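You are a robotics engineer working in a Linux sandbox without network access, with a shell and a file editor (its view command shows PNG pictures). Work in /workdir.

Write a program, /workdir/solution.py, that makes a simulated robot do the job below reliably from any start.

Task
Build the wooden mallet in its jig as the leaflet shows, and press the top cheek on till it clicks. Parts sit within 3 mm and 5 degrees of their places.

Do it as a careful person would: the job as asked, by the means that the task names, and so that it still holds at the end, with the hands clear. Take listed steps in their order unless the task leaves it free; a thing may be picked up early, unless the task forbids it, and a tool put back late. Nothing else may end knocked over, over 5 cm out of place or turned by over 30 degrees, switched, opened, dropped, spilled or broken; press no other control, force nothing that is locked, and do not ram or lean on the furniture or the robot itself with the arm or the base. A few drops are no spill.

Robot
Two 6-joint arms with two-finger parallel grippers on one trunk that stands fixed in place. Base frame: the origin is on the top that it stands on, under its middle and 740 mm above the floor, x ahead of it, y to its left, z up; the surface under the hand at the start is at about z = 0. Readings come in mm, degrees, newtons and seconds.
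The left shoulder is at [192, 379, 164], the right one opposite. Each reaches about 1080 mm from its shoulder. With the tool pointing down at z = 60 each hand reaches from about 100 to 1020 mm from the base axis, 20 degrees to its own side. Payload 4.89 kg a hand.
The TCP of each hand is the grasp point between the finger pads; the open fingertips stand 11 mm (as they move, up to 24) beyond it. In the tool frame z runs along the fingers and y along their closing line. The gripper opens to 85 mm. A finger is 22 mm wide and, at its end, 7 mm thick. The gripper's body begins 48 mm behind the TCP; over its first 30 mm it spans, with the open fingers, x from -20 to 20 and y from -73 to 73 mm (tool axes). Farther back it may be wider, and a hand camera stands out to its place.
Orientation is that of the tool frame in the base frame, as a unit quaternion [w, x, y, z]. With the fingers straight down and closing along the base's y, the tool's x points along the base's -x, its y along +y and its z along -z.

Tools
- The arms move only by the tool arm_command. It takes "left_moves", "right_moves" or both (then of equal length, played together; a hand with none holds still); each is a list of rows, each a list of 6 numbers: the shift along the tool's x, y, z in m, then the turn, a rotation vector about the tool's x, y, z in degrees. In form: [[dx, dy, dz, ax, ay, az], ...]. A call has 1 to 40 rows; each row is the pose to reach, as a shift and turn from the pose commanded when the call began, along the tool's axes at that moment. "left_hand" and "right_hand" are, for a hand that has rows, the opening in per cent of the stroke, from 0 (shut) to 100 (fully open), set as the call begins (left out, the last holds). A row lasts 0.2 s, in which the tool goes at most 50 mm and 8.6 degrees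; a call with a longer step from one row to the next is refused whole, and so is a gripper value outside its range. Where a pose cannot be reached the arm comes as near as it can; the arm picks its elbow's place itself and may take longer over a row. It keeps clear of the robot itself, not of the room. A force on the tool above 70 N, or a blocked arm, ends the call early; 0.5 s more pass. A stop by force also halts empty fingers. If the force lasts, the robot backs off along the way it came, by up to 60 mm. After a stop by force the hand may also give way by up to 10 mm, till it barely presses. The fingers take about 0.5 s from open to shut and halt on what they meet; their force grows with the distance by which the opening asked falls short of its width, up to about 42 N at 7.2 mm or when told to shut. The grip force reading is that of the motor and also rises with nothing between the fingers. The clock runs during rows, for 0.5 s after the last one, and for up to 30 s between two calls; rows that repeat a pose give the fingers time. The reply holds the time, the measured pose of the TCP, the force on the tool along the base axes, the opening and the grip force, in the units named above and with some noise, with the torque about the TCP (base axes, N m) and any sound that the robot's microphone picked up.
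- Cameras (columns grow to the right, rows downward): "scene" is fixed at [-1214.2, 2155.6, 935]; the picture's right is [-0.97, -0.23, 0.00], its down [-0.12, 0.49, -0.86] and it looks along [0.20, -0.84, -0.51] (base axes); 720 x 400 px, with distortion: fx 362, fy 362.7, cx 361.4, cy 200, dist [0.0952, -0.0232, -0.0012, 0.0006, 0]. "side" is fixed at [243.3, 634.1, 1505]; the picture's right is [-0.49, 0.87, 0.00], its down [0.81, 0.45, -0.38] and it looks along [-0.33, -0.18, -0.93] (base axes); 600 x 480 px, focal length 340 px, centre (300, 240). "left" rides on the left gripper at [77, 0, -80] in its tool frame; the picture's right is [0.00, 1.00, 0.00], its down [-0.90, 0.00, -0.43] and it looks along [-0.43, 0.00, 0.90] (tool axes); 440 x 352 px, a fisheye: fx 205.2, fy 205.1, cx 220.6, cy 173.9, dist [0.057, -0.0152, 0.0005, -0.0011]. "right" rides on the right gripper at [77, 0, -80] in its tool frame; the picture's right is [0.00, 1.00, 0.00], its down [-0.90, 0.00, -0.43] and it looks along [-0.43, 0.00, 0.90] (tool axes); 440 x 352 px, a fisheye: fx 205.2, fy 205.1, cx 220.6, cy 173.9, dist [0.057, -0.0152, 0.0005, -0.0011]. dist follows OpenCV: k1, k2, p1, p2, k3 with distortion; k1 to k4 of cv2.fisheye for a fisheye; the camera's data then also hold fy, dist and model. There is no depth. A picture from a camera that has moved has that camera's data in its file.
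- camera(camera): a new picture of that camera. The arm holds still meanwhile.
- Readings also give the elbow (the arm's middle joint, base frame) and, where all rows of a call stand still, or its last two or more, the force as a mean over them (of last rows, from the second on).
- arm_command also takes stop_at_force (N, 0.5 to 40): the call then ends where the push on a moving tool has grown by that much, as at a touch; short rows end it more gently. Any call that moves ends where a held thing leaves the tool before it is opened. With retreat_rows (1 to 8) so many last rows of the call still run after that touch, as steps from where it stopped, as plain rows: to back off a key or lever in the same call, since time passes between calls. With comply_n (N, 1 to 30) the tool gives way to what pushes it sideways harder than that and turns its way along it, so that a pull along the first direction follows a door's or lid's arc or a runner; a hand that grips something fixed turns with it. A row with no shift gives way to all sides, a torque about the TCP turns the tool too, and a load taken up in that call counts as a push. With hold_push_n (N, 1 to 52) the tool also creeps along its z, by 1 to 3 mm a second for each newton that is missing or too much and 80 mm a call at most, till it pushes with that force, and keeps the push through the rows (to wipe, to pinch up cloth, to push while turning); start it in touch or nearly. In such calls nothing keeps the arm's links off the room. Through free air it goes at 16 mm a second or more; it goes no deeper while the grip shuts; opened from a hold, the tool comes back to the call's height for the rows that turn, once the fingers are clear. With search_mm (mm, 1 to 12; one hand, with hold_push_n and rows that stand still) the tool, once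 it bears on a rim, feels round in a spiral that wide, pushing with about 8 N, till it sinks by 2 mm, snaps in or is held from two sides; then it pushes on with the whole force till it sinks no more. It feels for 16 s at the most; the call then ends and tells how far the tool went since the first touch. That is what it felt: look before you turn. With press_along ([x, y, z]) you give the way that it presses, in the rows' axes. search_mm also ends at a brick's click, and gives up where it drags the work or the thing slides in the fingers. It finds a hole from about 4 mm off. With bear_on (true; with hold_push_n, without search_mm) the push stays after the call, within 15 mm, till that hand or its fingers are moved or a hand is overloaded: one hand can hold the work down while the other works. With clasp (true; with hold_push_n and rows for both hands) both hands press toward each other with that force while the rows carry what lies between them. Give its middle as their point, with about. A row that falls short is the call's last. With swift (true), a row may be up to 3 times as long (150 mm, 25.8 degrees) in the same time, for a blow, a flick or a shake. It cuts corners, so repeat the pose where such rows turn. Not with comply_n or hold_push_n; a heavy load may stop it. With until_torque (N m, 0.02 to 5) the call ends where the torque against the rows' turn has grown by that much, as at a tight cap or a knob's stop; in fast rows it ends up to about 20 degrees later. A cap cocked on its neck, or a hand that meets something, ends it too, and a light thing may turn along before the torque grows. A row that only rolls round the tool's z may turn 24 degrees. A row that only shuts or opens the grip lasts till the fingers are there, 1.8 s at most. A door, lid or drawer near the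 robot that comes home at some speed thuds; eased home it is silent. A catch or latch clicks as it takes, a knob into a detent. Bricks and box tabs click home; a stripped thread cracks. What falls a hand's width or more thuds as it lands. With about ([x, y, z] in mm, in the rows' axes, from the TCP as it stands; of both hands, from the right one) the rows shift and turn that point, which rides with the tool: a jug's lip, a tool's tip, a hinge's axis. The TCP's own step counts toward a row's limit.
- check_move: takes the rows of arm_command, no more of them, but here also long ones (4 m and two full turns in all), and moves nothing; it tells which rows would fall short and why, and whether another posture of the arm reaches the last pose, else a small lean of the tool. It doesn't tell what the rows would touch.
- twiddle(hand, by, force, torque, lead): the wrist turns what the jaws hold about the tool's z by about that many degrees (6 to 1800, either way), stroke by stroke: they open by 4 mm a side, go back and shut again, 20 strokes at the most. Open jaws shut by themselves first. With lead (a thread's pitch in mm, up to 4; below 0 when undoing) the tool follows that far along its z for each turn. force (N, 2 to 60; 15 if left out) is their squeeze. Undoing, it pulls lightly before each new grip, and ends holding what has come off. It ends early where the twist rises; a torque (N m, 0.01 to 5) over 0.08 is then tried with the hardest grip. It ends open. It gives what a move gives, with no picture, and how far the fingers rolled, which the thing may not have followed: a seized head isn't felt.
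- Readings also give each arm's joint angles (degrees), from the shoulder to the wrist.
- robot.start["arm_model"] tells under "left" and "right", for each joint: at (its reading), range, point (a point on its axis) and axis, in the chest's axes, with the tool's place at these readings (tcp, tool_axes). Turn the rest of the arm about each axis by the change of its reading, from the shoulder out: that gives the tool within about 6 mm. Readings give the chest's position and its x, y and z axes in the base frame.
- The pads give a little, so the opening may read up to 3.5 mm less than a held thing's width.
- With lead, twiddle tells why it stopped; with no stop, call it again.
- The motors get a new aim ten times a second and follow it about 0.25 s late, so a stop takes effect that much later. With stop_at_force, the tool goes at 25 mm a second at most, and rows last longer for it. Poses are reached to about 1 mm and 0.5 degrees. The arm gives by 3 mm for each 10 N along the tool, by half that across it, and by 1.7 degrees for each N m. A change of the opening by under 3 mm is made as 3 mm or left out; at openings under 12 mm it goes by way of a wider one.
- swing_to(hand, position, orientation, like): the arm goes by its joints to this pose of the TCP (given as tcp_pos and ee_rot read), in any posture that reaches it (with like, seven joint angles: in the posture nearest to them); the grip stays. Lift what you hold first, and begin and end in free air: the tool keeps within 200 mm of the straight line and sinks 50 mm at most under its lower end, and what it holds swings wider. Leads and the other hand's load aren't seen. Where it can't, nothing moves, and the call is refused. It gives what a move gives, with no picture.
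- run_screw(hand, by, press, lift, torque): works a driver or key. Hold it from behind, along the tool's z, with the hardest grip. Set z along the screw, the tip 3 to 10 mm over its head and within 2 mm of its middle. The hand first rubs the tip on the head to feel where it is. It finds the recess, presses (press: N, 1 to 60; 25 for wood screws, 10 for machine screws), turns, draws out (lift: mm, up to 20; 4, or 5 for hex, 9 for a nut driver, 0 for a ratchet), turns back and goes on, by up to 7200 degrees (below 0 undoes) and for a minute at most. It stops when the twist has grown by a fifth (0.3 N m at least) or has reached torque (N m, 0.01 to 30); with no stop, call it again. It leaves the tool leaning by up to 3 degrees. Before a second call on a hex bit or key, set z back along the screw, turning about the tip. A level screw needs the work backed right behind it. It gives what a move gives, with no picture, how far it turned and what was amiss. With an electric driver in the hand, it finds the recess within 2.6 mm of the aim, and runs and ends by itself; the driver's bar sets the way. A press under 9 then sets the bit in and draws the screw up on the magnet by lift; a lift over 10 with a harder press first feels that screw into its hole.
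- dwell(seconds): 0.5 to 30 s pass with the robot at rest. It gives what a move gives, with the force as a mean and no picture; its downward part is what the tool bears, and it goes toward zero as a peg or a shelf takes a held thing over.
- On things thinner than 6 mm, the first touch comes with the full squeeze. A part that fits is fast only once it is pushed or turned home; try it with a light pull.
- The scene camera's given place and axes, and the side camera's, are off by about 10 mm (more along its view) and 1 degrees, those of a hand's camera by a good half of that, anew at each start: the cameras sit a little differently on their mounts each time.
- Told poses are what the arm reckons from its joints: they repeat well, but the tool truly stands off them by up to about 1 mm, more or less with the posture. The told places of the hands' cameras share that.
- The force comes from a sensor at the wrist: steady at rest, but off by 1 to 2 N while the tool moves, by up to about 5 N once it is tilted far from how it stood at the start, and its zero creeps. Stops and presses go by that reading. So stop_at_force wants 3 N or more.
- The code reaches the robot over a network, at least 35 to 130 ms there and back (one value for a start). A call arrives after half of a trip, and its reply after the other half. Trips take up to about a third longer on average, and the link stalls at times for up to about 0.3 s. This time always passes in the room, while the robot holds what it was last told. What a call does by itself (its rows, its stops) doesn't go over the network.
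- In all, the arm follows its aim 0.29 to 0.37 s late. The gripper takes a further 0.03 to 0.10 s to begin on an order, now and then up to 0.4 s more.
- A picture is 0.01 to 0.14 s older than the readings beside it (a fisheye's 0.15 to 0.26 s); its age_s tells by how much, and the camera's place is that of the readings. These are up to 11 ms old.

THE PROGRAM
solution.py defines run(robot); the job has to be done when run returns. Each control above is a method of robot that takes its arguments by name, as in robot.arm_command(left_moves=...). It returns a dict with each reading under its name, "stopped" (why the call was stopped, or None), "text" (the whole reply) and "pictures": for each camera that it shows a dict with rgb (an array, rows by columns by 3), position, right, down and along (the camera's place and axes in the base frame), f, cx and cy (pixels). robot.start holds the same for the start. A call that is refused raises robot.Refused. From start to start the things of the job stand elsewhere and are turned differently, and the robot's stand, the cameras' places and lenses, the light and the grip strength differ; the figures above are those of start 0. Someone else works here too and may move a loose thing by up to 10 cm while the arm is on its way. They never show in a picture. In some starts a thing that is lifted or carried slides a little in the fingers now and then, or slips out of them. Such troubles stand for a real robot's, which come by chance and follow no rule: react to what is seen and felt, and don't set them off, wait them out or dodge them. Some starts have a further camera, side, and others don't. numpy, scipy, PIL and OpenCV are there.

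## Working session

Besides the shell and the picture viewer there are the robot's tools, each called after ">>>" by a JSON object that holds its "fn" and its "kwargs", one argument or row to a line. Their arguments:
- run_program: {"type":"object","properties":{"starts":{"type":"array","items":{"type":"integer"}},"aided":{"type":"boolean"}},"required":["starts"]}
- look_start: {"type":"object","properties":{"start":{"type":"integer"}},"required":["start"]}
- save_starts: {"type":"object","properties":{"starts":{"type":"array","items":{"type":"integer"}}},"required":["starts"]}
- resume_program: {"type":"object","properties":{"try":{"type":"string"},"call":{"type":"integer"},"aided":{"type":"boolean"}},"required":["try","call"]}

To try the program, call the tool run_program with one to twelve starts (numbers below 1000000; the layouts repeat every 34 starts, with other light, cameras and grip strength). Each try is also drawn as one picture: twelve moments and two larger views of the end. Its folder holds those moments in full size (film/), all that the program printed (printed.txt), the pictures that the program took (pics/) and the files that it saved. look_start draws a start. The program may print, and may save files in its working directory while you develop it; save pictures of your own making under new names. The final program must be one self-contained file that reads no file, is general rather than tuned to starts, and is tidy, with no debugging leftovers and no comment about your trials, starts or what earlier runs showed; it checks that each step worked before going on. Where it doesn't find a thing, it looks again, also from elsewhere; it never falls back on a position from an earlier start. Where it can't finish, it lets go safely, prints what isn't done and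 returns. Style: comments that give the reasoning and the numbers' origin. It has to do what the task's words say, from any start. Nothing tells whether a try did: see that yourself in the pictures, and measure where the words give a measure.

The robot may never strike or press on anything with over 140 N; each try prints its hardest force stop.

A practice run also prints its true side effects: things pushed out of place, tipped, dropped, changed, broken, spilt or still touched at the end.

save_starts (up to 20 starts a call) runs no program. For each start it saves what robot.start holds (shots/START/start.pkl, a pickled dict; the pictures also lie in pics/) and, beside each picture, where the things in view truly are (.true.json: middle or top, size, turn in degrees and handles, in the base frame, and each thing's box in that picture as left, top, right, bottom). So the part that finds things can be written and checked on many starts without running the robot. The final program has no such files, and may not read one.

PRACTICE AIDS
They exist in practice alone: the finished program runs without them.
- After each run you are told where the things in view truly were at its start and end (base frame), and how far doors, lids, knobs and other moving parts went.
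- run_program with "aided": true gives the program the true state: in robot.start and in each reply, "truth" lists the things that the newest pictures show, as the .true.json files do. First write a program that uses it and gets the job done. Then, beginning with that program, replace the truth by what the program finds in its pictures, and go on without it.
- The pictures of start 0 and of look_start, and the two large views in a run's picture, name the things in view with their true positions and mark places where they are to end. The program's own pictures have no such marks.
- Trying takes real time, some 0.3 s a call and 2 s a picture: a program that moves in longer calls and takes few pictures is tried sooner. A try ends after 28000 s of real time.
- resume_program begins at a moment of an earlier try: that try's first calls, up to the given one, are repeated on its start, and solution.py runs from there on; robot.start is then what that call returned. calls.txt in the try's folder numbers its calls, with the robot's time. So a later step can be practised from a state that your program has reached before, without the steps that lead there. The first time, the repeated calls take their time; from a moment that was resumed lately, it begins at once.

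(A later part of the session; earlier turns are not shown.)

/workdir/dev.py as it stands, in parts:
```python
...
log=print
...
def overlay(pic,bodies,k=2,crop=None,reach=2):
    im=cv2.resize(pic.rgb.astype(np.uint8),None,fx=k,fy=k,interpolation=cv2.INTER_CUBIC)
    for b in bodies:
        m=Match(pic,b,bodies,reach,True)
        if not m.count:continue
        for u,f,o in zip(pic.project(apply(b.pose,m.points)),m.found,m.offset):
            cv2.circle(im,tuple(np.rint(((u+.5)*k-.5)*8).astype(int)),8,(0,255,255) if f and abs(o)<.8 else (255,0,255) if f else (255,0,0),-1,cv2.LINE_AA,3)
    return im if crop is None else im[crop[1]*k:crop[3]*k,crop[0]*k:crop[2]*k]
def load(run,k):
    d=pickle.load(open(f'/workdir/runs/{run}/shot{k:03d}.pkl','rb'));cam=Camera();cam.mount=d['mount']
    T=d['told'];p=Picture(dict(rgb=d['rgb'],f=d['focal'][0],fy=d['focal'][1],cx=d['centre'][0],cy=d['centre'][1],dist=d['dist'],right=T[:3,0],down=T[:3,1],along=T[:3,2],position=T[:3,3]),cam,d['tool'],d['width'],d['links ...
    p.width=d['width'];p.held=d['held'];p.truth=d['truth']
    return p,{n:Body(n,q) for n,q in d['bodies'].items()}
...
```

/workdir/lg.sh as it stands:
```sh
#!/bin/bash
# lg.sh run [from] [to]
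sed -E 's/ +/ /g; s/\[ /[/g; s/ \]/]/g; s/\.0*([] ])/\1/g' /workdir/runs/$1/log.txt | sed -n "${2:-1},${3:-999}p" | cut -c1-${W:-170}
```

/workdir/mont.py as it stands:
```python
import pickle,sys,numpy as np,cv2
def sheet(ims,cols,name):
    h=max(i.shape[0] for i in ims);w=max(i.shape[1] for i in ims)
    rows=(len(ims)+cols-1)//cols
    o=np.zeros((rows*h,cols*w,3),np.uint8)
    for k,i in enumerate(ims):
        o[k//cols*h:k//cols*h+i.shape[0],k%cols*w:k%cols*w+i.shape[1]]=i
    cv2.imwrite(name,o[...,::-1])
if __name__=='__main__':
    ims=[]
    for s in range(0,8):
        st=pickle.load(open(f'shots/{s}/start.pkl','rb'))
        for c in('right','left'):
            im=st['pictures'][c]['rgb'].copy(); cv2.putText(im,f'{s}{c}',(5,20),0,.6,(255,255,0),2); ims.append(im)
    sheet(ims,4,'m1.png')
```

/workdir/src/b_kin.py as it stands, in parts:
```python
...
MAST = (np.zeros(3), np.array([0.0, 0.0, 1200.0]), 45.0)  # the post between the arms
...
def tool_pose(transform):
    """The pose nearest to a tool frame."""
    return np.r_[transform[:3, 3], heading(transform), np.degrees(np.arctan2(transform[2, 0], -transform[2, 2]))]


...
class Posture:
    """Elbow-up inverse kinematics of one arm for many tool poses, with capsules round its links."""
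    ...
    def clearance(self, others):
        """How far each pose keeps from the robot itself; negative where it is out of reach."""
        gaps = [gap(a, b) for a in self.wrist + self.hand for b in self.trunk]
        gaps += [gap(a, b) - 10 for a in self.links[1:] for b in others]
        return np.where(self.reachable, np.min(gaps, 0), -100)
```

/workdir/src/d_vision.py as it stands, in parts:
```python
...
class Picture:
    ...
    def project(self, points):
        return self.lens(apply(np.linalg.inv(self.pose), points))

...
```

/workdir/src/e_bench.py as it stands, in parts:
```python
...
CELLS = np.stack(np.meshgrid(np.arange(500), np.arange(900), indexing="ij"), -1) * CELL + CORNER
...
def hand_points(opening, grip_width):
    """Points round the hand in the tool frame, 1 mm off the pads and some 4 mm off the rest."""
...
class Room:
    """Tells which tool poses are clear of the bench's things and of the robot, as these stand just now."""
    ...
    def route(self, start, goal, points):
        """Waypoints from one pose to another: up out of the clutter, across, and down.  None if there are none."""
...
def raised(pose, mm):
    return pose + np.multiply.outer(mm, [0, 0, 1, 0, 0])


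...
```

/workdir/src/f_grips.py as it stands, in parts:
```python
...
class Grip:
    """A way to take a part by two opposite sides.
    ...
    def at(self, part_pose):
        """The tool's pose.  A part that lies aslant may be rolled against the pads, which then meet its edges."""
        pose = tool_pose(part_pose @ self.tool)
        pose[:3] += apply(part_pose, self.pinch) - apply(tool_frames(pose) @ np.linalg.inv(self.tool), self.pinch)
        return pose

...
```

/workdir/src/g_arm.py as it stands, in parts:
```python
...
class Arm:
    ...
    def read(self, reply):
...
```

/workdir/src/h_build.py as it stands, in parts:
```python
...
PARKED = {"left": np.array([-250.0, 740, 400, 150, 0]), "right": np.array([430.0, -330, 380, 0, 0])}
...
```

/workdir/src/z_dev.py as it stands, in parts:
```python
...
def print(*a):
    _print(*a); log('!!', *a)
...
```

>>> {"fn": "run_program", "kwargs": {
  "starts": [2,3,10,4,5,6],
  "aided": true
}}

```text
start 2: the program crashed; ended at 740 s after 392 calls; force stops 0; side effects: none; picture: runs/012_start2/film.png
truly, at the start (base frame, mm): pegged mallet cheek middle [192.0, 716.0, 25.0], turned -94.0 degrees; mallet core block middle [424.0, 719.0, 10.0], turned -140.0 degrees; mallet core block middle [263.0, 217.0, 10.0], turned -64.0 degrees; mallet handle middle [403.0, 451.0, 9.0], turned -89.0 degrees; smooth mallet cheek middle [104.0, 203.0, 10.0], turned 169.0 degrees; new sanding sleeve middle [260.0, 75.0, 38.0], turned -90.0 degrees; mallet leaflet middle [563.0, 407.0, 133.0], turned -83.0 degrees; spindle knob middle [290.0, -245.0, 166.0], turned -90.0 degrees; drum washer middle [290.0, -245.0, 149.0], turned -90.0 degrees; worn sanding sleeve middle [290.0, -245.0, 106.0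], turned -90.0 degrees; spindle sanding machine middle [291.0, -245.0, 85.0], turned -90.0 degrees; sander leaflet middle [599.0, -245.0, 133.0], turned -90.0 degrees
truly, at the end (base frame, mm): pegged mallet cheek middle [273.0, 565.0, 37.0], turned 90.0 degrees; mallet core block middle [312.0, 564.0, 41.0], turned -90.0 degrees; mallet core block middle [233.0, 564.0, 41.0], turned -90.0 degrees; mallet handle middle [272.0, 450.0, 40.0], turned -90.0 degrees; smooth mallet cheek middle [273.0, 565.0, 60.0], turned -90.0 degrees; spindle knob middle [290.0, -245.0, 166.0], turned -90.0 degrees; mallet leaflet middle [563.0, 407.0, 133.0], turned -83.0 degrees; drum washer middle [290.0, -245.0, 149.0], turned -90.0 degrees; worn sanding sleeve middle [290.0, -245.0, 106.0], turned -90.0 degrees; sander leaflet middle [599.0, -245.0, 133.0], turned -90.0 degrees; spindle sanding machine middle [291.0, -245.0, 85.0], turned -90.0 degrees
pegged cheek: the arm did not get to its goal (stopped in row 5 (left hand): the held thing left the tool; the commanded pose is now the measured one)
far block: it did not come up
top cheek: the arm did not get to its goal (None)
top cheek: the arm did not get to its goal (None)
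top cheek: the arm did not get to its goal (None)
top cheek: the arm did not get to its goal (None)
top cheek: the arm did not get to its goal (None)
top cheek: the arm did not get to its goal (None)
top cheek: the arm did not get to its goal (None)
top cheek: the arm did not get to its goal (None)
Traceback (most recent call last):
  File "solution.py", line 1539, in run
    builder.build()
    ~~~~~~~~~~~~~^^
  File "solution.py", line 1264, in build
    self.inspect()
    ~~~~~~~~~~~~^^
  File "solution.py", line 1522, in inspect
    self.find_again(name)
    ~~~~~~~~~~~~~~~^^^^^^
  File "solution.py", line 1216, in find_again
    if last and self.find_near(last):
                ~~~~~~~~~~~~~~^^^^^^
  File "solution.py", line 1230, in find_near
    pictures = self.close_views(last.place, 260 if name == "handle" else 190, (-40, 40))
  File "solution.py", line 1209, in close_views
    anchor(picture, self.bodies["jig"], [self.bodies[name] for name in self.built])
                                         ~~~~~~~~~~~^^^^^^
KeyError: 'handle'

start 3: the program ran to its end; ended at 437 s after 207 calls; force stops 0; side effects: none; picture: runs/012_start3/film.png
truly, at the start (base frame, mm): pegged mallet cheek middle [176.0, 697.0, 25.0], turned -111.0 degrees; mallet core block middle [454.0, 608.0, 10.0], turned -1.0 degrees; mallet core block middle [400.0, 80.0, 10.0], turned -118.0 degrees; mallet handle middle [410.0, 372.0, 9.0], turned -102.0 degrees; smooth mallet cheek middle [244.0, 93.0, 10.0], turned -100.0 degrees; new sanding sleeve middle [260.0, -25.0, 38.0], turned -90.0 degrees; mallet leaflet middle [624.0, 443.0, 133.0], turned -93.0 degrees
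truly, at the end (base frame, mm): pegged mallet cheek middle [272.0, 465.0, 37.0], turned -90.0 degrees; mallet core block middle [311.0, 465.0, 41.0], turned -90.0 degrees; mallet core block middle [233.0, 464.0, 41.0], turned -90.0 degrees; mallet handle middle [401.0, 359.0, 18.0], turned -100.0 degrees; smooth mallet cheek middle [244.0, 93.0, 10.0], turned -100.0 degrees; spindle knob middle [290.0, -345.0, 166.0], turned -90.0 degrees; drum washer middle [290.0, -345.0, 149.0], turned -90.0 degrees; worn sanding sleeve middle [290.0, -345.0, 106.0], turned -90.0 degrees; mallet leaflet middle [624.0, 443.0, 133.0], turned -93.0 degrees; sander leaflet middle [599.0, -345.0, 133.0], turned -90.0 degrees; spindle sanding machine middle [291.0, -345.0, 85.0], turned -90.0 degrees
near block: it did not come up
handle: the arm did not get to its goal (stopped in row 5 (left hand): the held thing left the tool; the commanded pose is now the measured one)
Not done: the handle is not to be seen.  Parts not built in: handle, top cheek.

start 10: the program ran to its end; ended at 448 s after 212 calls; force stops 0; side effects: none; picture: runs/012_start10/film.png
truly, at the start (base frame, mm): pegged mallet cheek middle [127.0, 694.0, 25.0], turned -118.0 degrees; mallet core block middle [282.0, 721.0, 10.0], turned 77.0 degrees; mallet core block middle [363.0, 216.0, 10.0], turned -117.0 degrees; mallet handle middle [398.0, 467.0, 9.0], turned -84.0 degrees; smooth mallet cheek middle [102.0, 252.0, 10.0], turned 132.0 degrees; mallet leaflet middle [584.0, 475.0, 133.0], turned -96.0 degrees; spindle knob middle [290.0, -245.0, 166.0], turned -90.0 degrees; new sanding sleeve middle [260.0, 75.0, 38.0], turned -90.0 degrees; drum washer middle [290.0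, -245.0, 149.0], turned -90.0 degrees; sander leaflet middle [599.0, -245.0, 133.0], turned -90.0 degrees; worn sanding sleeve middle [290.0, -245.0, 106.0], turned -90.0 degrees; spindle sanding machine middle [291.0, -245.0, 85.0], turned -90.0 degrees
truly, at the end (base frame, mm): pegged mallet cheek middle [273.0, 564.0, 37.0], turned -90.0 degrees; mallet core block middle [312.0, 564.0, 41.0], turned -90.0 degrees; mallet core block middle [233.0, 565.0, 41.0], turned -90.0 degrees; mallet handle middle [274.0, 451.0, 40.0], turned -90.0 degrees; smooth mallet cheek middle [102.0, 252.0, 10.0], turned 132.0 degrees; new sanding sleeve middle [260.0, 75.0, 38.0], turned -90.0 degrees
near block: the fingers met something on their way down
Not done: the top cheek would not go in.  Parts not built in: top cheek.

start 4: the program ran to its end; ended at 877 s after 502 calls; force stops 1, the hardest at 75 N; side effects: none; picture: runs/012_start4/film.png
truly, at the start (base frame, mm): pegged mallet cheek middle [180.0, 693.0, 25.0], turned 84.0 degrees; mallet core block middle [349.0, 700.0, 10.0], turned -116.0 degrees; mallet core block middle [315.0, 216.0, 10.0], turned -62.0 degrees; mallet handle middle [402.0, 471.0, 9.0], turned -94.0 degrees; smooth mallet cheek middle [79.0, 270.0, 10.0], turned -126.0 degrees; new sanding sleeve middle [260.0, 75.0, 38.0], turned -90.0 degrees; spindle knob middle [290.0, -245.0, 166.0], turned -90.0 degrees; drum washer middle [290.0, -245.0, 149.0], turned -90.0 degrees; worn sanding sleeve middle [290.0, -245.0, 106.0], turned -90.0 degrees; spindle sanding machine middle [291.0, -245.0, 85.0], turned -90.0 degrees; sander leaflet middle [599.0, -245.0, 133.0], turned -90.0 degrees
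truly, at the end (base frame, mm): pegged mallet cheek middle [272.0, 565.0, 37.0], turned -90.0 degrees; mallet core block middle [312.0, 565.0, 41.0], turned -91.0 degrees; mallet core block middle [233.0, 565.0, 41.0], turned -90.0 degrees; mallet handle middle [272.0, 452.0, 40.0], turned -91.0 degrees; smooth mallet cheek middle [161.0, 548.0, 29.0], turned 178.0 degrees; spindle knob middle [290.0, -245.0, 166.0], turned -90.0 degrees; drum washer middle [290.0, -245.0, 149.0], turned -90.0 degrees; worn sanding sleeve middle [290.0, -245.0, 106.0], turned -90.0 degrees; sander leaflet middle [599.0, -245.0, 133.0], turned -90.0 degrees; spindle sanding machine middle [291.0, -245.0, 85.0], turned -90.0 degrees; mallet leaflet middle [560.0, 452.0, 133.0], turned -91.0 degrees
pegged cheek: it is not where it was
far block: it did not come up
handle: it did not come up
handle: the arm did not get to its goal (stopped in row 7 (left hand): the held thing left the tool; the commanded pose is now the measured one)
top cheek: the arm did not get to its goal (stopped in row 14 (left hand): the force on the tool passed its limit at 75 N (the readings are from after the stop); the commanded pose is now the measured one)
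top cheek: it is not where it was
Not done: the top cheek is not to be seen.  Parts not built in: top cheek.

start 5: the program crashed; ended at 331 s after 202 calls; force stops 0; side effects: none; picture: runs/012_start5/film.png
truly, at the start (base frame, mm): pegged mallet cheek middle [63.0, 638.0, 25.0], turned 97.0 degrees; mallet core block middle [325.0, 735.0, 10.0], turned -59.0 degrees; mallet core block middle [417.0, 224.0, 10.0], turned -118.0 degrees; mallet handle middle [438.0, 450.0, 9.0], turned -94.0 degrees; smooth mallet cheek middle [293.0, 210.0, 10.0], turned 13.0 degrees; new sanding sleeve middle [260.0, 75.0, 38.0], turned -90.0 degrees; mallet leaflet middle [592.0, 408.0, 133.0], turned -91.0 degrees; spindle knob middle [290.0, -245.0, 166.0], turned -90.0 degrees; drum washer middle [290.0, -245.0, 149.0], turned -90.0 degrees; worn sanding sleeve middle [290.0, -245.0, 106.0], turned -90.0 degrees; spindle sanding machine middle [291.0, -245.0, 85.0], turned -90.0 degrees; sander leaflet middle [599.0, -245.0, 133.0], turned -90.0 degrees
truly, at the end (base frame, mm): pegged mallet cheek middle [272.0, 565.0, 37.0], turned 90.0 degrees; mallet core block middle [311.0, 565.0, 41.0], turned -90.0 degrees; mallet core block middle [233.0, 565.0, 41.0], turned -90.0 degrees; mallet handle middle [272.0, 454.0, 40.0], turned -90.0 degrees; smooth mallet cheek middle [272.0, 565.0, 60.0], turned 90.0 degrees; spindle knob middle [290.0, -245.0, 166.0], turned -90.0 degrees; drum washer middle [290.0, -245.0, 149.0], turned -90.0 degrees; mallet leaflet middle [592.0, 408.0, 133.0], turned -91.0 degrees; worn sanding sleeve middle [290.0, -245.0, 106.0], turned -90.0 degrees; sander leaflet middle [599.0, -245.0, 133.0], turned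 -90.0 degrees; spindle sanding machine middle [291.0, -245.0, 85.0], turned -90.0 degrees
far block: the arm did not get to its goal (stopped in row 4 (left hand): the held thing left the tool; the commanded pose is now the measured one)
Traceback (most recent call last):
  File "solution.py", line 1539, in run
    builder.build()
    ~~~~~~~~~~~~~^^
  File "solution.py", line 1264, in build
    self.inspect()
    ~~~~~~~~~~~~^^
  File "solution.py", line 1522, in inspect
    self.find_again(name)
    ~~~~~~~~~~~~~~~^^^^^^
  File "solution.py", line 1216, in find_again
    if last and self.find_near(last):
                ~~~~~~~~~~~~~~^^^^^^
  File "solution.py", line 1230, in find_near
    pictures = self.close_views(last.place, 260 if name == "handle" else 190, (-40, 40))
  File "solution.py", line 1209, in close_views
    anchor(picture, self.bodies["jig"], [self.bodies[name] for name in self.built])
                                         ~~~~~~~~~~~^^^^^^
KeyError: 'handle'

start 6: the program crashed; ended at 324 s after 176 calls; force stops 0; side effects: none; picture: runs/012_start6/film.png
truly, at the start (base frame, mm): pegged mallet cheek middle [100.0, 657.0, 25.0], turned 7.0 degrees; mallet core block middle [292.0, 789.0, 10.0], turned 32.0 degrees; mallet core block middle [386.0, 204.0, 10.0], turned -117.0 degrees; mallet handle middle [437.0, 470.0, 9.0], turned 85.0 degrees; smooth mallet cheek middle [263.0, 193.0, 10.0], turned -103.0 degrees; spindle knob middle [290.0, -245.0, 166.0], turned -90.0 degrees; mallet leaflet middle [605.0, 391.0, 133.0], turned -84.0 degrees; drum washer middle [290.0, -245.0, 149.0], turned -90.0 degrees; new sanding sleeve middle [260.0, 75.0, 38.0], turned -90.0 degrees; sander leaflet middle [599.0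, -245.0, 133.0], turned -90.0 degrees; worn sanding sleeve middle [290.0, -245.0, 106.0], turned -90.0 degrees; spindle sanding machine middle [291.0, -245.0, 85.0], turned -90.0 degrees
truly, at the end (base frame, mm): pegged mallet cheek middle [273.0, 566.0, 37.0], turned -90.0 degrees; mallet core block middle [312.0, 565.0, 41.0], turned -90.0 degrees; mallet core block middle [233.0, 566.0, 41.0], turned -90.0 degrees; mallet handle middle [274.0, 454.0, 40.0], turned -90.0 degrees; smooth mallet cheek middle [273.0, 566.0, 60.0], turned -90.0 degrees; spindle knob middle [290.0, -245.0, 166.0], turned -90.0 degrees; drum washer middle [290.0, -245.0, 149.0], turned -90.0 degrees; mallet leaflet middle [605.0, 391.0, 133.0], turned -84.0 degrees; worn sanding sleeve middle [290.0, -245.0, 106.0], turned -90.0 degrees; sander leaflet middle [599.0, -245.0, 133.0], turned -90.0 degrees; spindle sanding machine middle [291.0, -245.0, 85.0], turned -90.0 degrees
Traceback (most recent call last):
  File "solution.py", line 1539, in run
    builder.build()
    ~~~~~~~~~~~~~^^
  File "solution.py", line 1264, in build
    self.inspect()
    ~~~~~~~~~~~~^^
  File "solution.py", line 1522, in inspect
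    self.find_again(name)
    ~~~~~~~~~~~~~~~^^^^^^
  File "solution.py", line 1216, in find_again
    if last and self.find_near(last):
                ~~~~~~~~~~~~~~^^^^^^
  File "solution.py", line 1230, in find_near
    pictures = self.close_views(last.place, 260 if name == "handle" else 190, (-40, 40))
  File "solution.py", line 1209, in close_views
    anchor(picture, self.bodies["jig"], [self.bodies[name] for name in self.built])
                                         ~~~~~~~~~~~^^^^^^
KeyError: 'handle'
```

```bash
cd /workdir; ./lg.sh 012_start4 | sed -n '/^top cheek/,$p' | head -40; echo; ./lg.sh 012_start2 | sed -n '/^top cheek/,$p' | head -14; echo;  ./lg.sh 012_start10 | sed -n '/^top cheek/,$p' | head -8
```

```text
top cheek direct [-23.29 0 25.65 180 36] 72.0
[136] mark far block 0.81 [316.95 563.91 31] -0.31
 mark near block 0.88 [225.79 564.01 31] -0.36
[137] over 0.97 [1.14 0.97 0 0 -0 -0.21]
 gripped 0.1 [1.1 -0.1 -0.2] [0.4 0.08 0.55 0.06 -0.11]
[138] fresh 0.97 true [0.4 -0.3 0.5] tilt 0
[139] hold 0.95 [-1.3 -0.05 -2.83 -0.01 6.18 0.06] SLID true [-0.6 -0 0.9] tilt 7
 > 742.1 the left upper arm leant on something, up to 60 N
 > 742.1 heard: thud
 > 742.1 hardest press of base, trunk or arm so far: 59 N
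 > 742.1 stops so far: 1, the hardest at 75 N
 > 742.1 stopped in row 14 (left hand): the force on the tool passed its limit at 75 N (the readings are from after the stop); the commanded pose is now the measured one
!! top cheek: the arm did not get to its goal (stopped in row 14 (left hand): the force on the tool passed its limit at 75 N (the readings are from after the stop); the c
 > 743.5 hardest press of base, trunk or arm so far: 59 N
 > 743.5 stops so far: 1, the hardest at 75 N
 > 745.6 hardest press of base, trunk or arm so far: 59 N
 > 745.6 stops so far: 1, the hardest at 75 N
 > 746.9 hardest press of base, trunk or arm so far: 59 N
 > 746.9 stops so far: 1, the hardest at 75 N
 > 749.5 hardest press of base, trunk or arm so far: 59 N
 > 749.5 stops so far: 1, the hardest at 75 N
[140] > 753.2 hardest press of base, trunk or arm so far: 59 N
 > 753.2 stops so far: 1, the hardest at 75 N
[141] again [0.18 0.09] 2
 > 757.6 hardest press of base, trunk or arm so far: 59 N
 > 757.6 stops so far: 1, the hardest at 75 N
[142] > 760.7 hardest press of base, trunk or arm so far: 59 N
 > 760.7 stops so far: 1, the hardest at 75 N
[143] > 763.2 hardest press of base, trunk or arm so far: 59 N
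 > 763.2 stops so far: 1, the hardest at 75 N
[144] found 0.59 15 [144.38 562.52 21.14] -86.56 69.44 true [13.4 -1.8 9.6] tilt 90
 in place? [127.97 2.79 -28.86 -56.47 -50.98 76.97]
top cheek relay left [-8.29 0 25.65 180 36] 72 [120 575 0] -100.0
 > 770.9 hardest press of base, trunk or arm so far: 59 N
 > 770.9 stops so far: 1, the hardest at 75 N
 > 774.5 hardest press of base, trunk or arm so far: 59 N
 > 774.5 stops so far: 1, the hardest at 75 N
[145] over 0.36 [-6.1 28.87 0 0 0 3.43]
!! top cheek: it is not where it was
 > 777 hardest press of base, trunk or arm so far: 59 N

top cheek relay right [1.77 0 24.34 -0 8] 72 [120 200 0] 100.0
[76][77][78][79][80]calibrated 0.94 [272.56 563.78 -0] 0.05 [0.56 -3.1 9.01 -0.43 -0.17 -0.39]
[81] over 0.93 [-1.13 0.89 0 0 -0 -0.37]
 gripped 0.1 [-0.3 -0.3 1.6] [0.31 0.36 -0.14 -0.08 0]
[82] fresh 0.93 true [0.9 0.6 0.5] tilt 0
[83] hold 0.98 [-0.21 0.05 0.64 -0 -0.03 0.05] true [1.1 0.5 -0.1] tilt 0
[84] hold 0.97 [-0.33 0.31 0.6 -0 -0.08 -0.01] true [0.9 0.4 -0.3] tilt 0
[85][86] again [0.87 0.79] 2
 found 0.87 2 [119.29 199.33 0] 99.96 0 true [1.9 1 0.5] tilt 0
 in place? [153.7 364.93 -49.98 0 0 -80.09]
top cheek direct [-3.41 0 25.17 180 15] 72.0
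[87] mark far block 0.86 [316.23 564.34 31] 0.24
 mark near block 0.81 [226.02 563.96 31] 0.46
!! top cheek: the arm did not get to its goal (None)

top cheek relay right [-30 0 23 -0 0] 72 [120 250 0] 100.0
[51][52][53][54][55]calibrated 0.93 [271.99 565.45 0] 0.08 [7.41 -3.33 8.64 0.03 0.57 -0.37]
[56] over 0.69 [5.67 -1.08 0 -0 0 -0.22]
 in place? [-165.75 -309.53 -49.97 -0.01 0 41.72]
top cheek relay right [-2.05 0 28.34 180 8] 72 [120 250 0] 100.0
[57] over 0.93 [-5 0.27 0 0 0 0.03]
 in place? [-169.65 -312.65 -49.97 -0.01 0 41.75]
top cheek relay right [-30 0 23 -0 0] 72 [120 250 0] 100.0
```

```bash
cd /workdir; ./lg.sh 012_start2 | sed -n '/^top cheek/,$p' | sed -n 15,200p | grep -v 'mark\|in place\|again\|found' | head -30; ls runs/012_start2 | grep -v shot; sed -n '1,3p' runs/012_start2/calls.txt | cut -c1-300; cat > /tmp/t.py <<'EOF'
from dev import *
for k in range(86,96):
    p,B=load('012_start2',k);q=tool_pose(p.tool);print(k,q,Posture('left',q).clearance([MAST]),Posture('left',q).bearing)
b=B['top cheek'];g=Grip('top cheek',180,15,0,3,14);q=raised(g.at(b.pose),60);print(q,Posture('left',q).clearance([MAST]),Posture('left',q).clearance([]),Posture('left',q).bearing)
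EOF
./py /tmp/t.py
```

```text
!! top cheek: the arm did not get to its goal (None)
[88][89][90][91][92][93] top cheek 0.84 [119.77 200.84 -0] -79.63
top cheek direct [3.41 0 25.17 -0 15] 72.0
!! top cheek: the arm did not get to its goal (None)
!! top cheek: the arm did not get to its goal (None)
[95][96][97][98][99][100] top cheek 0.81 [119.83 200.77 -0] -79.54
top cheek direct [4.61 0 25.56 -0 20] 72.0
!! top cheek: the arm did not get to its goal (None)
!! top cheek: the arm did not get to its goal (None)
[102][103][104][105][106][107] top cheek 0.82 [119.91 200.78 -0] -79.66
top cheek direct [5.81 0 25.77 -0 25] 72.0
!! top cheek: the arm did not get to its goal (None)
!! top cheek: the arm did not get to its goal (None)
[109][110][111][112][113][114] top cheek 0.86 [119.76 200.7 -0] -79.58
top cheek direct [6.97 0 25.82 -0 30] 72.0
[116] over 0.96 [-0.71 -1.44 0 -0 -0 -0.56]
 gripped 0.1 [-0.8 -1.5 1.1] [0.09 0.13 -0.02 -0.17 -0.05]
[117] fresh 0.97 true [0.1 -0.4 0.5] tilt 0
[118] hold 0.96 [0.11 -0.01 -0.59 -0 0.2 -0.02] true [0.2 -0.3 0.1] tilt 0
[119] hold 0.52 [4.08 0.65 2.04 0 10.44 0.28] SLID true [6.7 -1 -0.3] tilt 23
[120] hold 0.79 [3.92 -0.7 -4.67 0.01 -2.38 0.01] SLID true [2.2 0.2 -1.3] tilt 1
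 down [0.39 0.18 2.46] [0.08 -0.11]
touch [-0 -0.12 1.11 0.12 0.02] [0.3 0 1.8]
 > 730.4 heard: snap
press 30 [-0.2 0.08 -0.29 -0 -0.09] [-6.6 -4.2 29.4]
[123][124]
calls.txt
film
film.png
log.txt
pics
printed.txt
solution.py
1 1.7 s arm_command
2 3.1 s arm_command
3 6.3 s arm_command
86 [111.1  236.    96.2  104.51   9.89] [-100.] [-10.45]
87 [275.4  562.3  145.2    0.1   15.06] [93.13] [52.48]
88 [402.1  799.1  329.5   29.63  24.93] [272.24] [57.64]
89 [486.5  550.1  331.2   -0.    25.18] [196.01] [28.03]
90 [ 610.9   580.7   330.5  -119.9    -0.21] [200.02] [29.81]
91 [486.8  300.1  330.6    0.09  24.96] [154.82] [1.55]
92 [610.   199.4  330.8  140.01   0.29] [151.28] [-8.72]
93 [450.    30.2  331.3  -19.96  25.12] [139.03] [-29.15]
94 [276.1  563.7  144.2    0.11  15.06] [95.42] [52.55]
95 [400.4  799.7  331.    30.02  24.75] [272.95] [57.9]Traceback (most recent call last):
  File "/tmp/t.py", line 4, in <module>
    b=B['top cheek'];g=Grip('top cheek',180,15,0,3,14);q=raised(g.at(b.pose),60);print(q,Posture('left',q).clearance([MAST]),Posture('left',q).clearance([]),Posture('left',q).bearing)
      ~^^^^^^^^^^^^^
KeyError: 'top cheek'
```

```bash
cd /workdir; cat > /tmp/t.py <<'EOF'
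from dev import *
p,B=load('012_start2',87);b=B['top cheek'];q0=tool_pose(p.tool)
room=Room('left',np.zeros(CELLS.shape[:2],np.float32),B.values(),Posture('right',PARKED['right']).links)
for t in (15,20,25,30):
  g=Grip('top cheek',180,t,0,3,14);q=raised(g.at(b.pose),60);print(q,Posture('left',q).clearance([MAST]),Posture('left',q).clearance([]),Posture('left',q).bearing)
  w=room.route(q0,q,hand_points(85,85));print(np.array(w).round())
EOF
./py /tmp/t.py; cat kin.py | head -50; python3 -c "
import pickle;d=pickle.load(open('/workdir/shots/2/start.pkl','rb'));m=d['arm_model']['left'];print(m.keys());[print(j) for j in m['joints']]"
```

```text
[119.88 195.97  85.17 -80.04  15.  ] [89.41] [109.05] [-49.02]
[[275. 562. 145.   0.  15.]
 [177. 245. 110. -65.  18.]
 [120. 196.  85. -80.  15.]
 [120. 196.  85. -80.  15.]]
[120.09 194.79  85.56 -80.04  20.  ] [77.42] [122.62] [-51.24]
[[275. 562. 145.   0.  15.]
 [177. 244. 110. -65.  22.]
 [120. 195.  86. -80.  20.]
 [120. 195.  86. -80.  20.]]
[120.29 193.61  85.77 -80.04  25.  ] [68.07] [135.89] [-53.11]
[[275. 562. 145.   0.  15.]
 [145. 202. 110. -66.  24.]
 [120. 194.  86. -80.  25.]
 [120. 194.  86. -80.  25.]]
[120.49 192.47  85.82 -80.04  30.  ] [61.57] [148.84] [-54.68]
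[[275. 562. 145.   0.  15.]
 [145. 201. 110. -66.  29.]
 [120. 192.  86. -80.  30.]
 [120. 192.  86. -80.  30.]]
import numpy as np
from scipy.spatial.transform import Rotation as Rot
Z=np.array([0,0,1.])
def ik(side,p,R):
    m=np.array([1,-1. if side=='left' else 1,1])
    B=np.array([60,-420,164.])
    p=np.asarray(p,float)*m;t=R[:,2]*m;tx=R[:,0]*m
    w3=p-242*t;v=w3-B;r=np.hypot(v[0],v[1])
    if r<136:return None
    a=np.arctan2(v[1],v[0])-np.arcsin(134/r)
    a=(a+np.pi)%(2*np.pi)-np.pi
    e=np.array([np.cos(a),np.sin(a),0]);n=np.array([-e[1],e[0],0])
    d=np.cross(t,n);d/=np.linalg.norm(d)
    w2=w3-100*d;w1=w2-127*n
    h=(w1-B)@e;z=(w1-B)[2];c=(h*h+z*z-425**2-392**2)/(2*425*392)
    if abs(c)>=1:return None
    q4=np.arccos(c);q2=np.arctan2(h,z)-np.arctan2(392*np.sin(q4),425+392*c)
    phi=np.arctan2(-d[2],d@e)
    q7=np.arctan2(np.cross(-d,tx)@t,-d@tx)
    q=np.degrees([a,q2,0,q4,q2+q4-phi,np.arccos(t@n),q7])
    u=np.sin(q2)*e+np.cos(q2)*Z;E=B+7*n+425*u;f=(w1-E)/392
    S=B+138*n
    caps={'base':(B-164*Z,B+20*Z,60),'sh':(B+38*n,B+158*n,60),'up':(S,S+400*u,50),'elb':(E+20*n,E+140*n,55),'fore':(E+10*f,E+390*f,38),
     'w1':(w1-20*n,w1+120*n,40),'w2':(w2-10*d,w2+110*d,40),'w3':(w3-20*t,w3+100*t,40),'grip':(w3+100*t,w3+190*t,42),'fing':(w3+190*t,w3+250*t,15),'cam':(p+77*tx-80*t,p+77*tx-110*t,20)}
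    return q,{k:(a*m,b*m,r) for k,(a,b,r) in caps.items()}
def segdist(c1,c2):
    a=np.linspace(c1[0],c1[1],25);d=c2[1]-c2[0]
    s=np.clip((a-c2[0])@d/(d@d),0,1)
    return np.linalg.norm(a-c2[0]-s[:,None]*d,axis=1).min()-c1[2]-c2[2]
def clear(side,p,R):
    s=ik(side,p,R)
    if s is None:return -99
    q,c=s
    if abs(q[6])>172 or abs(q[0])>168 or q[3]<10:return -99
    f=lambda x:min(segdist(x,c[b]) for b in('sh','up','base'))
    return min(min(f(c[k]) for k in('w1','w2','w3'))-40,f((p+R@[0,-40,-65],p+R@[0,40,-65],22))-40,f((p+R@[77,0,-100],p+R@[47,0,-105],15))-25,f(c['grip'])-20)
dict_keys(['at', 'range', 'point', 'axis', 'slides', 'tcp', 'tool_axes'])Traceback (most recent call last):
  File "<string>", line 2, in <module>
    import pickle;d=pickle.load(open('/workdir/shots/2/start.pkl','rb'));m=d['arm_model']['left'];print(m.keys());[print(j) for j in m['joints']]
                                                                                                                                     ~^^^^^^^^^^
KeyError: 'joints'
```

```bash
cd /workdir; cat > /tmp/t.py <<'EOF'
from dev import *
def crop(p,B,pt,k=3,r=70,ov=True):
    u=p.project(np.array(pt,float)).astype(int);x,y=np.clip(u[0]-r,0,440-2*r),np.clip(u[1]-r,0,352-2*r)
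    return overlay(p,list(B.values()) if ov else [],k,(x,y,x+2*r,y+2*r))
ims=[]
for k in (56,57):
    p,B=load('012_start10',k);ims.append(crop(p,B,[102,252,10],2,105))
n=len(glob.glob('runs/012_start3/shot*'))
import re
L=open('runs/012_start3/log.txt').read();print(L[L.index('handle direct'):][:1800])
EOF
./py /tmp/t.py
```

```text
handle direct [ -0.    -7.47  29.35 -90.    25.  ] 42.05
[49][50]  mark far block 0.97 [316.87 464.9   31.  ] 0.35
  mark near block 0.9 [226.6  464.15  31.  ] 0.18
[51]  over 0.74 [-0.05 -1.28  0.    0.    0.   -0.08]
  gripped 0.85 [-0.1 -1.1  1. ] [-0.03  0.38  0.26 -0.15  0.16]
[52]  fresh 0.92 true [-0.   1.2 -0.5] tilt 0
[53]  hold 0.98 [ 0.47 -0.14 -0.42  1.08  0.01 -0.03]  true [0.4 1.2 0.5] tilt 0
    > 317.6 stopped in row 5 (left hand): the held thing left the tool; the commanded pose is now the measured one
!! handle: the arm did not get to its goal (stopped in row 5 (left hand): the held thing left the tool; the commanded pose is now the measured one)
[54][55]  again [ 0.07 -0.01] 2
[56][57][58]  found 0.32 18 [392.52 342.04  10.8 ] -9.95 77.79 true [-5.9 18.2 -2.7] tilt 90
[59][60][61][62][63][64]   top cheek 0.91 [243.64  92.44  -0.  ] -9.43
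[65][66][67][68][69]   top cheek 0.91 [243.48  92.49  -0.  ] -9.42
[70][71]  again [0.1  0.02] 2
[72][73][74]  found 0.21 18 [409.27 347.8   15.43] -6.81 47.61 true [-5.8 10.4 -1.9] tilt 90
!! Not done: the handle is not to be seen.  Parts not built in: handle, top cheek.
```

```bash
cd /workdir; cat >> dev.py <<'EOF'
def crop(p,B,pt,k=3,r=70,ov=True):
    u=p.project(np.array(pt,float)).astype(int);x,y=np.clip(u[0]-r,0,440-2*r),np.clip(u[1]-r,0,352-2*r)
    return overlay(p,list(B.values()) if ov else [],k,(x,y,x+2*r,y+2*r))
EOF
cat > /tmp/t.py <<'EOF'
from dev import *
ims=[]
for k in (56,57):
    p,B=load('012_start10',k);ims.append(crop(p,B,[102,252,10],2,90))
for k in (140,141):
    p,B=load('012_start4',k);ims.append(crop(p,B,[161,548,29],2,90,False))
for k in (54,55):
    p,B=load('012_start3',k);ims.append(crop(p,B,[401,359,18],2,90,False))
sheet(ims,3,'m1.png')
EOF
./py /tmp/t.py
```

```text
(no output)
```

View /workdir/m1.png

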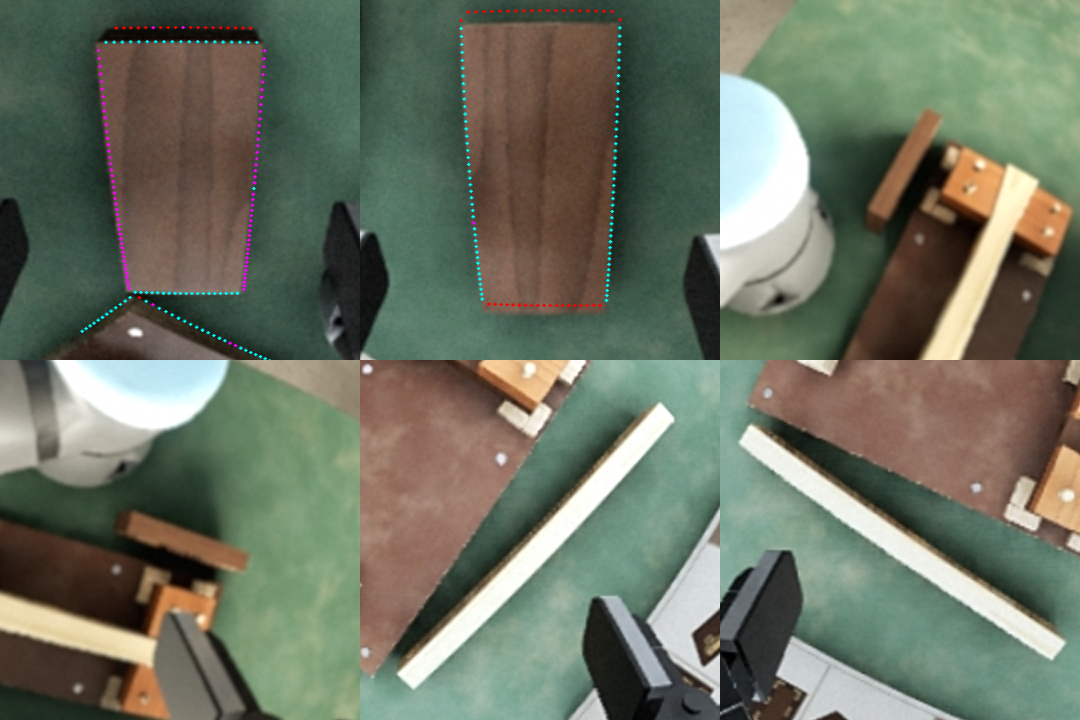

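```bash
cd /workdir; for s in 2 5 6 10; do ./lg.sh 012_start$s | grep -a 'calibrated' | head -1 | cut -c1-60;  ./lg.sh 012_start$s | sed -n '/^handle [dr]/,/^top cheek [dr]/p' | grep -v 'gripped\|again' | cut -c1-110| head -14; done
```

```text
[6][7][8][9][10]calibrated 0.9 [272.17 565.16 -0] 0 [1.18 0.
handle direct [0 7.47 29.35 90 25] 42.05
[67][68] mark far block 0.86 [315.94 564.17 31] -0.05
 mark near block 0.85 [226.2 563.86 31] 0.06
[69] over 0.89 [-0.37 0.9 0 -0 -0 -0.1]
[70] fresh 0.93 true [-0.8 -0.4 -0.5] tilt 0
[71] hold 0.95 [-0.2 0.75 -0.15 0.03 -0.01 0.02] true [-0.5 -0.6 -0.3] tilt 0
[72] hold 0.91 [0.34 -1.25 -1.57 0.4 0 -0.02] true [-0.5 -0.8 -0.2] tilt 0
[73] hold 0.93 [0.63 -0.97 -1.01 0.42 0.01 -0.05] true [-0.5 -0.1 0.2] tilt 0
 down [0.07 -0.34 -0.33] [-0.02 0.08]
 found 0.82 2 [271.31 450.54 31] 0.39 0 true [-0.3 -0.5 -0.5] tilt 0
 in place? [-1.19 -1.54 0.01 -0 -0 0.39]
 in place? [-166.17 -362.92 -49.98 -0 0 79.78]
top cheek relay right [1.77 0 24.34 -0 8] 72 [120 200 0] 100.0
[6][7][8][9][10]calibrated 0.92 [271.91 565.14 -0] -0.03 [-4
handle direct [0 7.47 29.35 90 25] 42.05
[44][45] mark far block 0.97 [316.59 565.39 31] 0.28
 mark near block 0.95 [226.84 565.34 31] 0.75
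[46] over 0.96 [0.14 -0.04 0 -0 0 -0.04]
[47] fresh 0.93 true [0.2 0.2 -0.5] tilt 0
[48] hold 0.98 [0.03 -0.32 -0.06 0.31 0 -0.01] true [-0.7 -0.6 0.5] tilt 0
[49] hold 0.93 [0.13 -1.29 -0.97 0.3 0.01 -0.07] true [-0.7 0.2 -0.3] tilt 0
[50] hold 0.96 [0 -0.78 -1.23 0.09 0 -0.06] true [0 -0.1 0] tilt 0
 down [0.18 0.44 -0.02] [0.06 -0.01]
 found 0.89 2 [271.66 452.76 31] 0.21 0 true [0.3 0.2 -0.5] tilt 0
 in place? [-0.09 0.74 0.01 -0.01 -0 0.23]
 in place? [-21.17 354.03 -49.97 0 0 -76.59]
top cheek direct [-3.41 0 25.17 180 15] 72.0
[6][7][8][9][10]calibrated 0.9 [271.66 565.05 0] 0.06 [-0.3 
handle direct [0 7.47 29.35 90 25] 42.05
[35][36] mark far block 0.89 [317.35 564.88 31] 0.15
 mark near block 0.94 [227.23 565.41 31] 0.18
[37] over 0.97 [-0.19 0.56 0 0 0 -0.02]
[38] fresh 0.97 true [-0.7 -0.4 -0.5] tilt 0
[39] hold 0.99 [0.01 0.16 -0.54 0.1 0 -0.1] true [-0.7 -1.1 -0.2] tilt 0
 > 224.7 the left upper arm leant on something, up to 8 N
[40] hold 0.93 [-0.26 -0.77 0.28 5.75 -0.01 -0.41] SLID true [0.5 1 0.7] tilt 5
[41] hold 0.95 [-0.09 -0.05 -0.13 -0.03 -0.01 0.01] true [-0.5 0.8 0.2] tilt 1
 down [0.33 1.13 4.19] [-0.22 0.08]
 > 242.9 the left tool went since the first touch: [1.7, -1.1, -5.8]
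 searched [1.93 -0.07 -1.61] [-1.5 -1.3 -0.1]
 down [1.83 0.03 -1.71]
 found 0.92 2 [273.48 453.4 31] 0.22 0 true [0.5 -0.4 -0.5] tilt 0
[6][7][8][9][10]calibrated 0.89 [271.52 565.76 0] -0.01 [-2.
handle direct [0 7.47 29.35 90 25] 42.05
[42][43] mark far block 0.98 [316 564.9 31] -0.04
 mark near block 0.93 [226.09 565.25 31] 0.49
[44] over 0.95 [0.68 0.49 0 -0 0 -0.2]
[45] fresh 0.97 true [0.4 -1.3 -0.5] tilt 0
[46] hold 0.97 [-0.03 -0.39 -1.1 -0.27 0 0.01] true [-0.2 -0.8 0.5] tilt 0
[47] hold 0.91 [0.01 -2.56 -1.21 0.77 -0.01 0.12] SLID true [0.2 1.6 1.2] tilt 0
[48] hold 0.95 [-0.17 0.36 0.25 -0.09 -0.01 -0.08] true [0.1 1.6 0.9] tilt 1
 down [0.39 0.17 3.33] [-0.21 0.08]
 > 262.1 the left tool went since the first touch: [3.2, -1.6, -5.7]
 searched [3.19 -1.73 -2.37] [-3.4 0.3 -0.2]
 down [3.19 -1.63 -2.47]
 found 0.9 2 [273.38 452.52 31] 0.2 0 true [0.6 -1.5 -0.5] tilt 0
 in place? [2.09 0.06 0.01 -0.01 -0 0.21]
```

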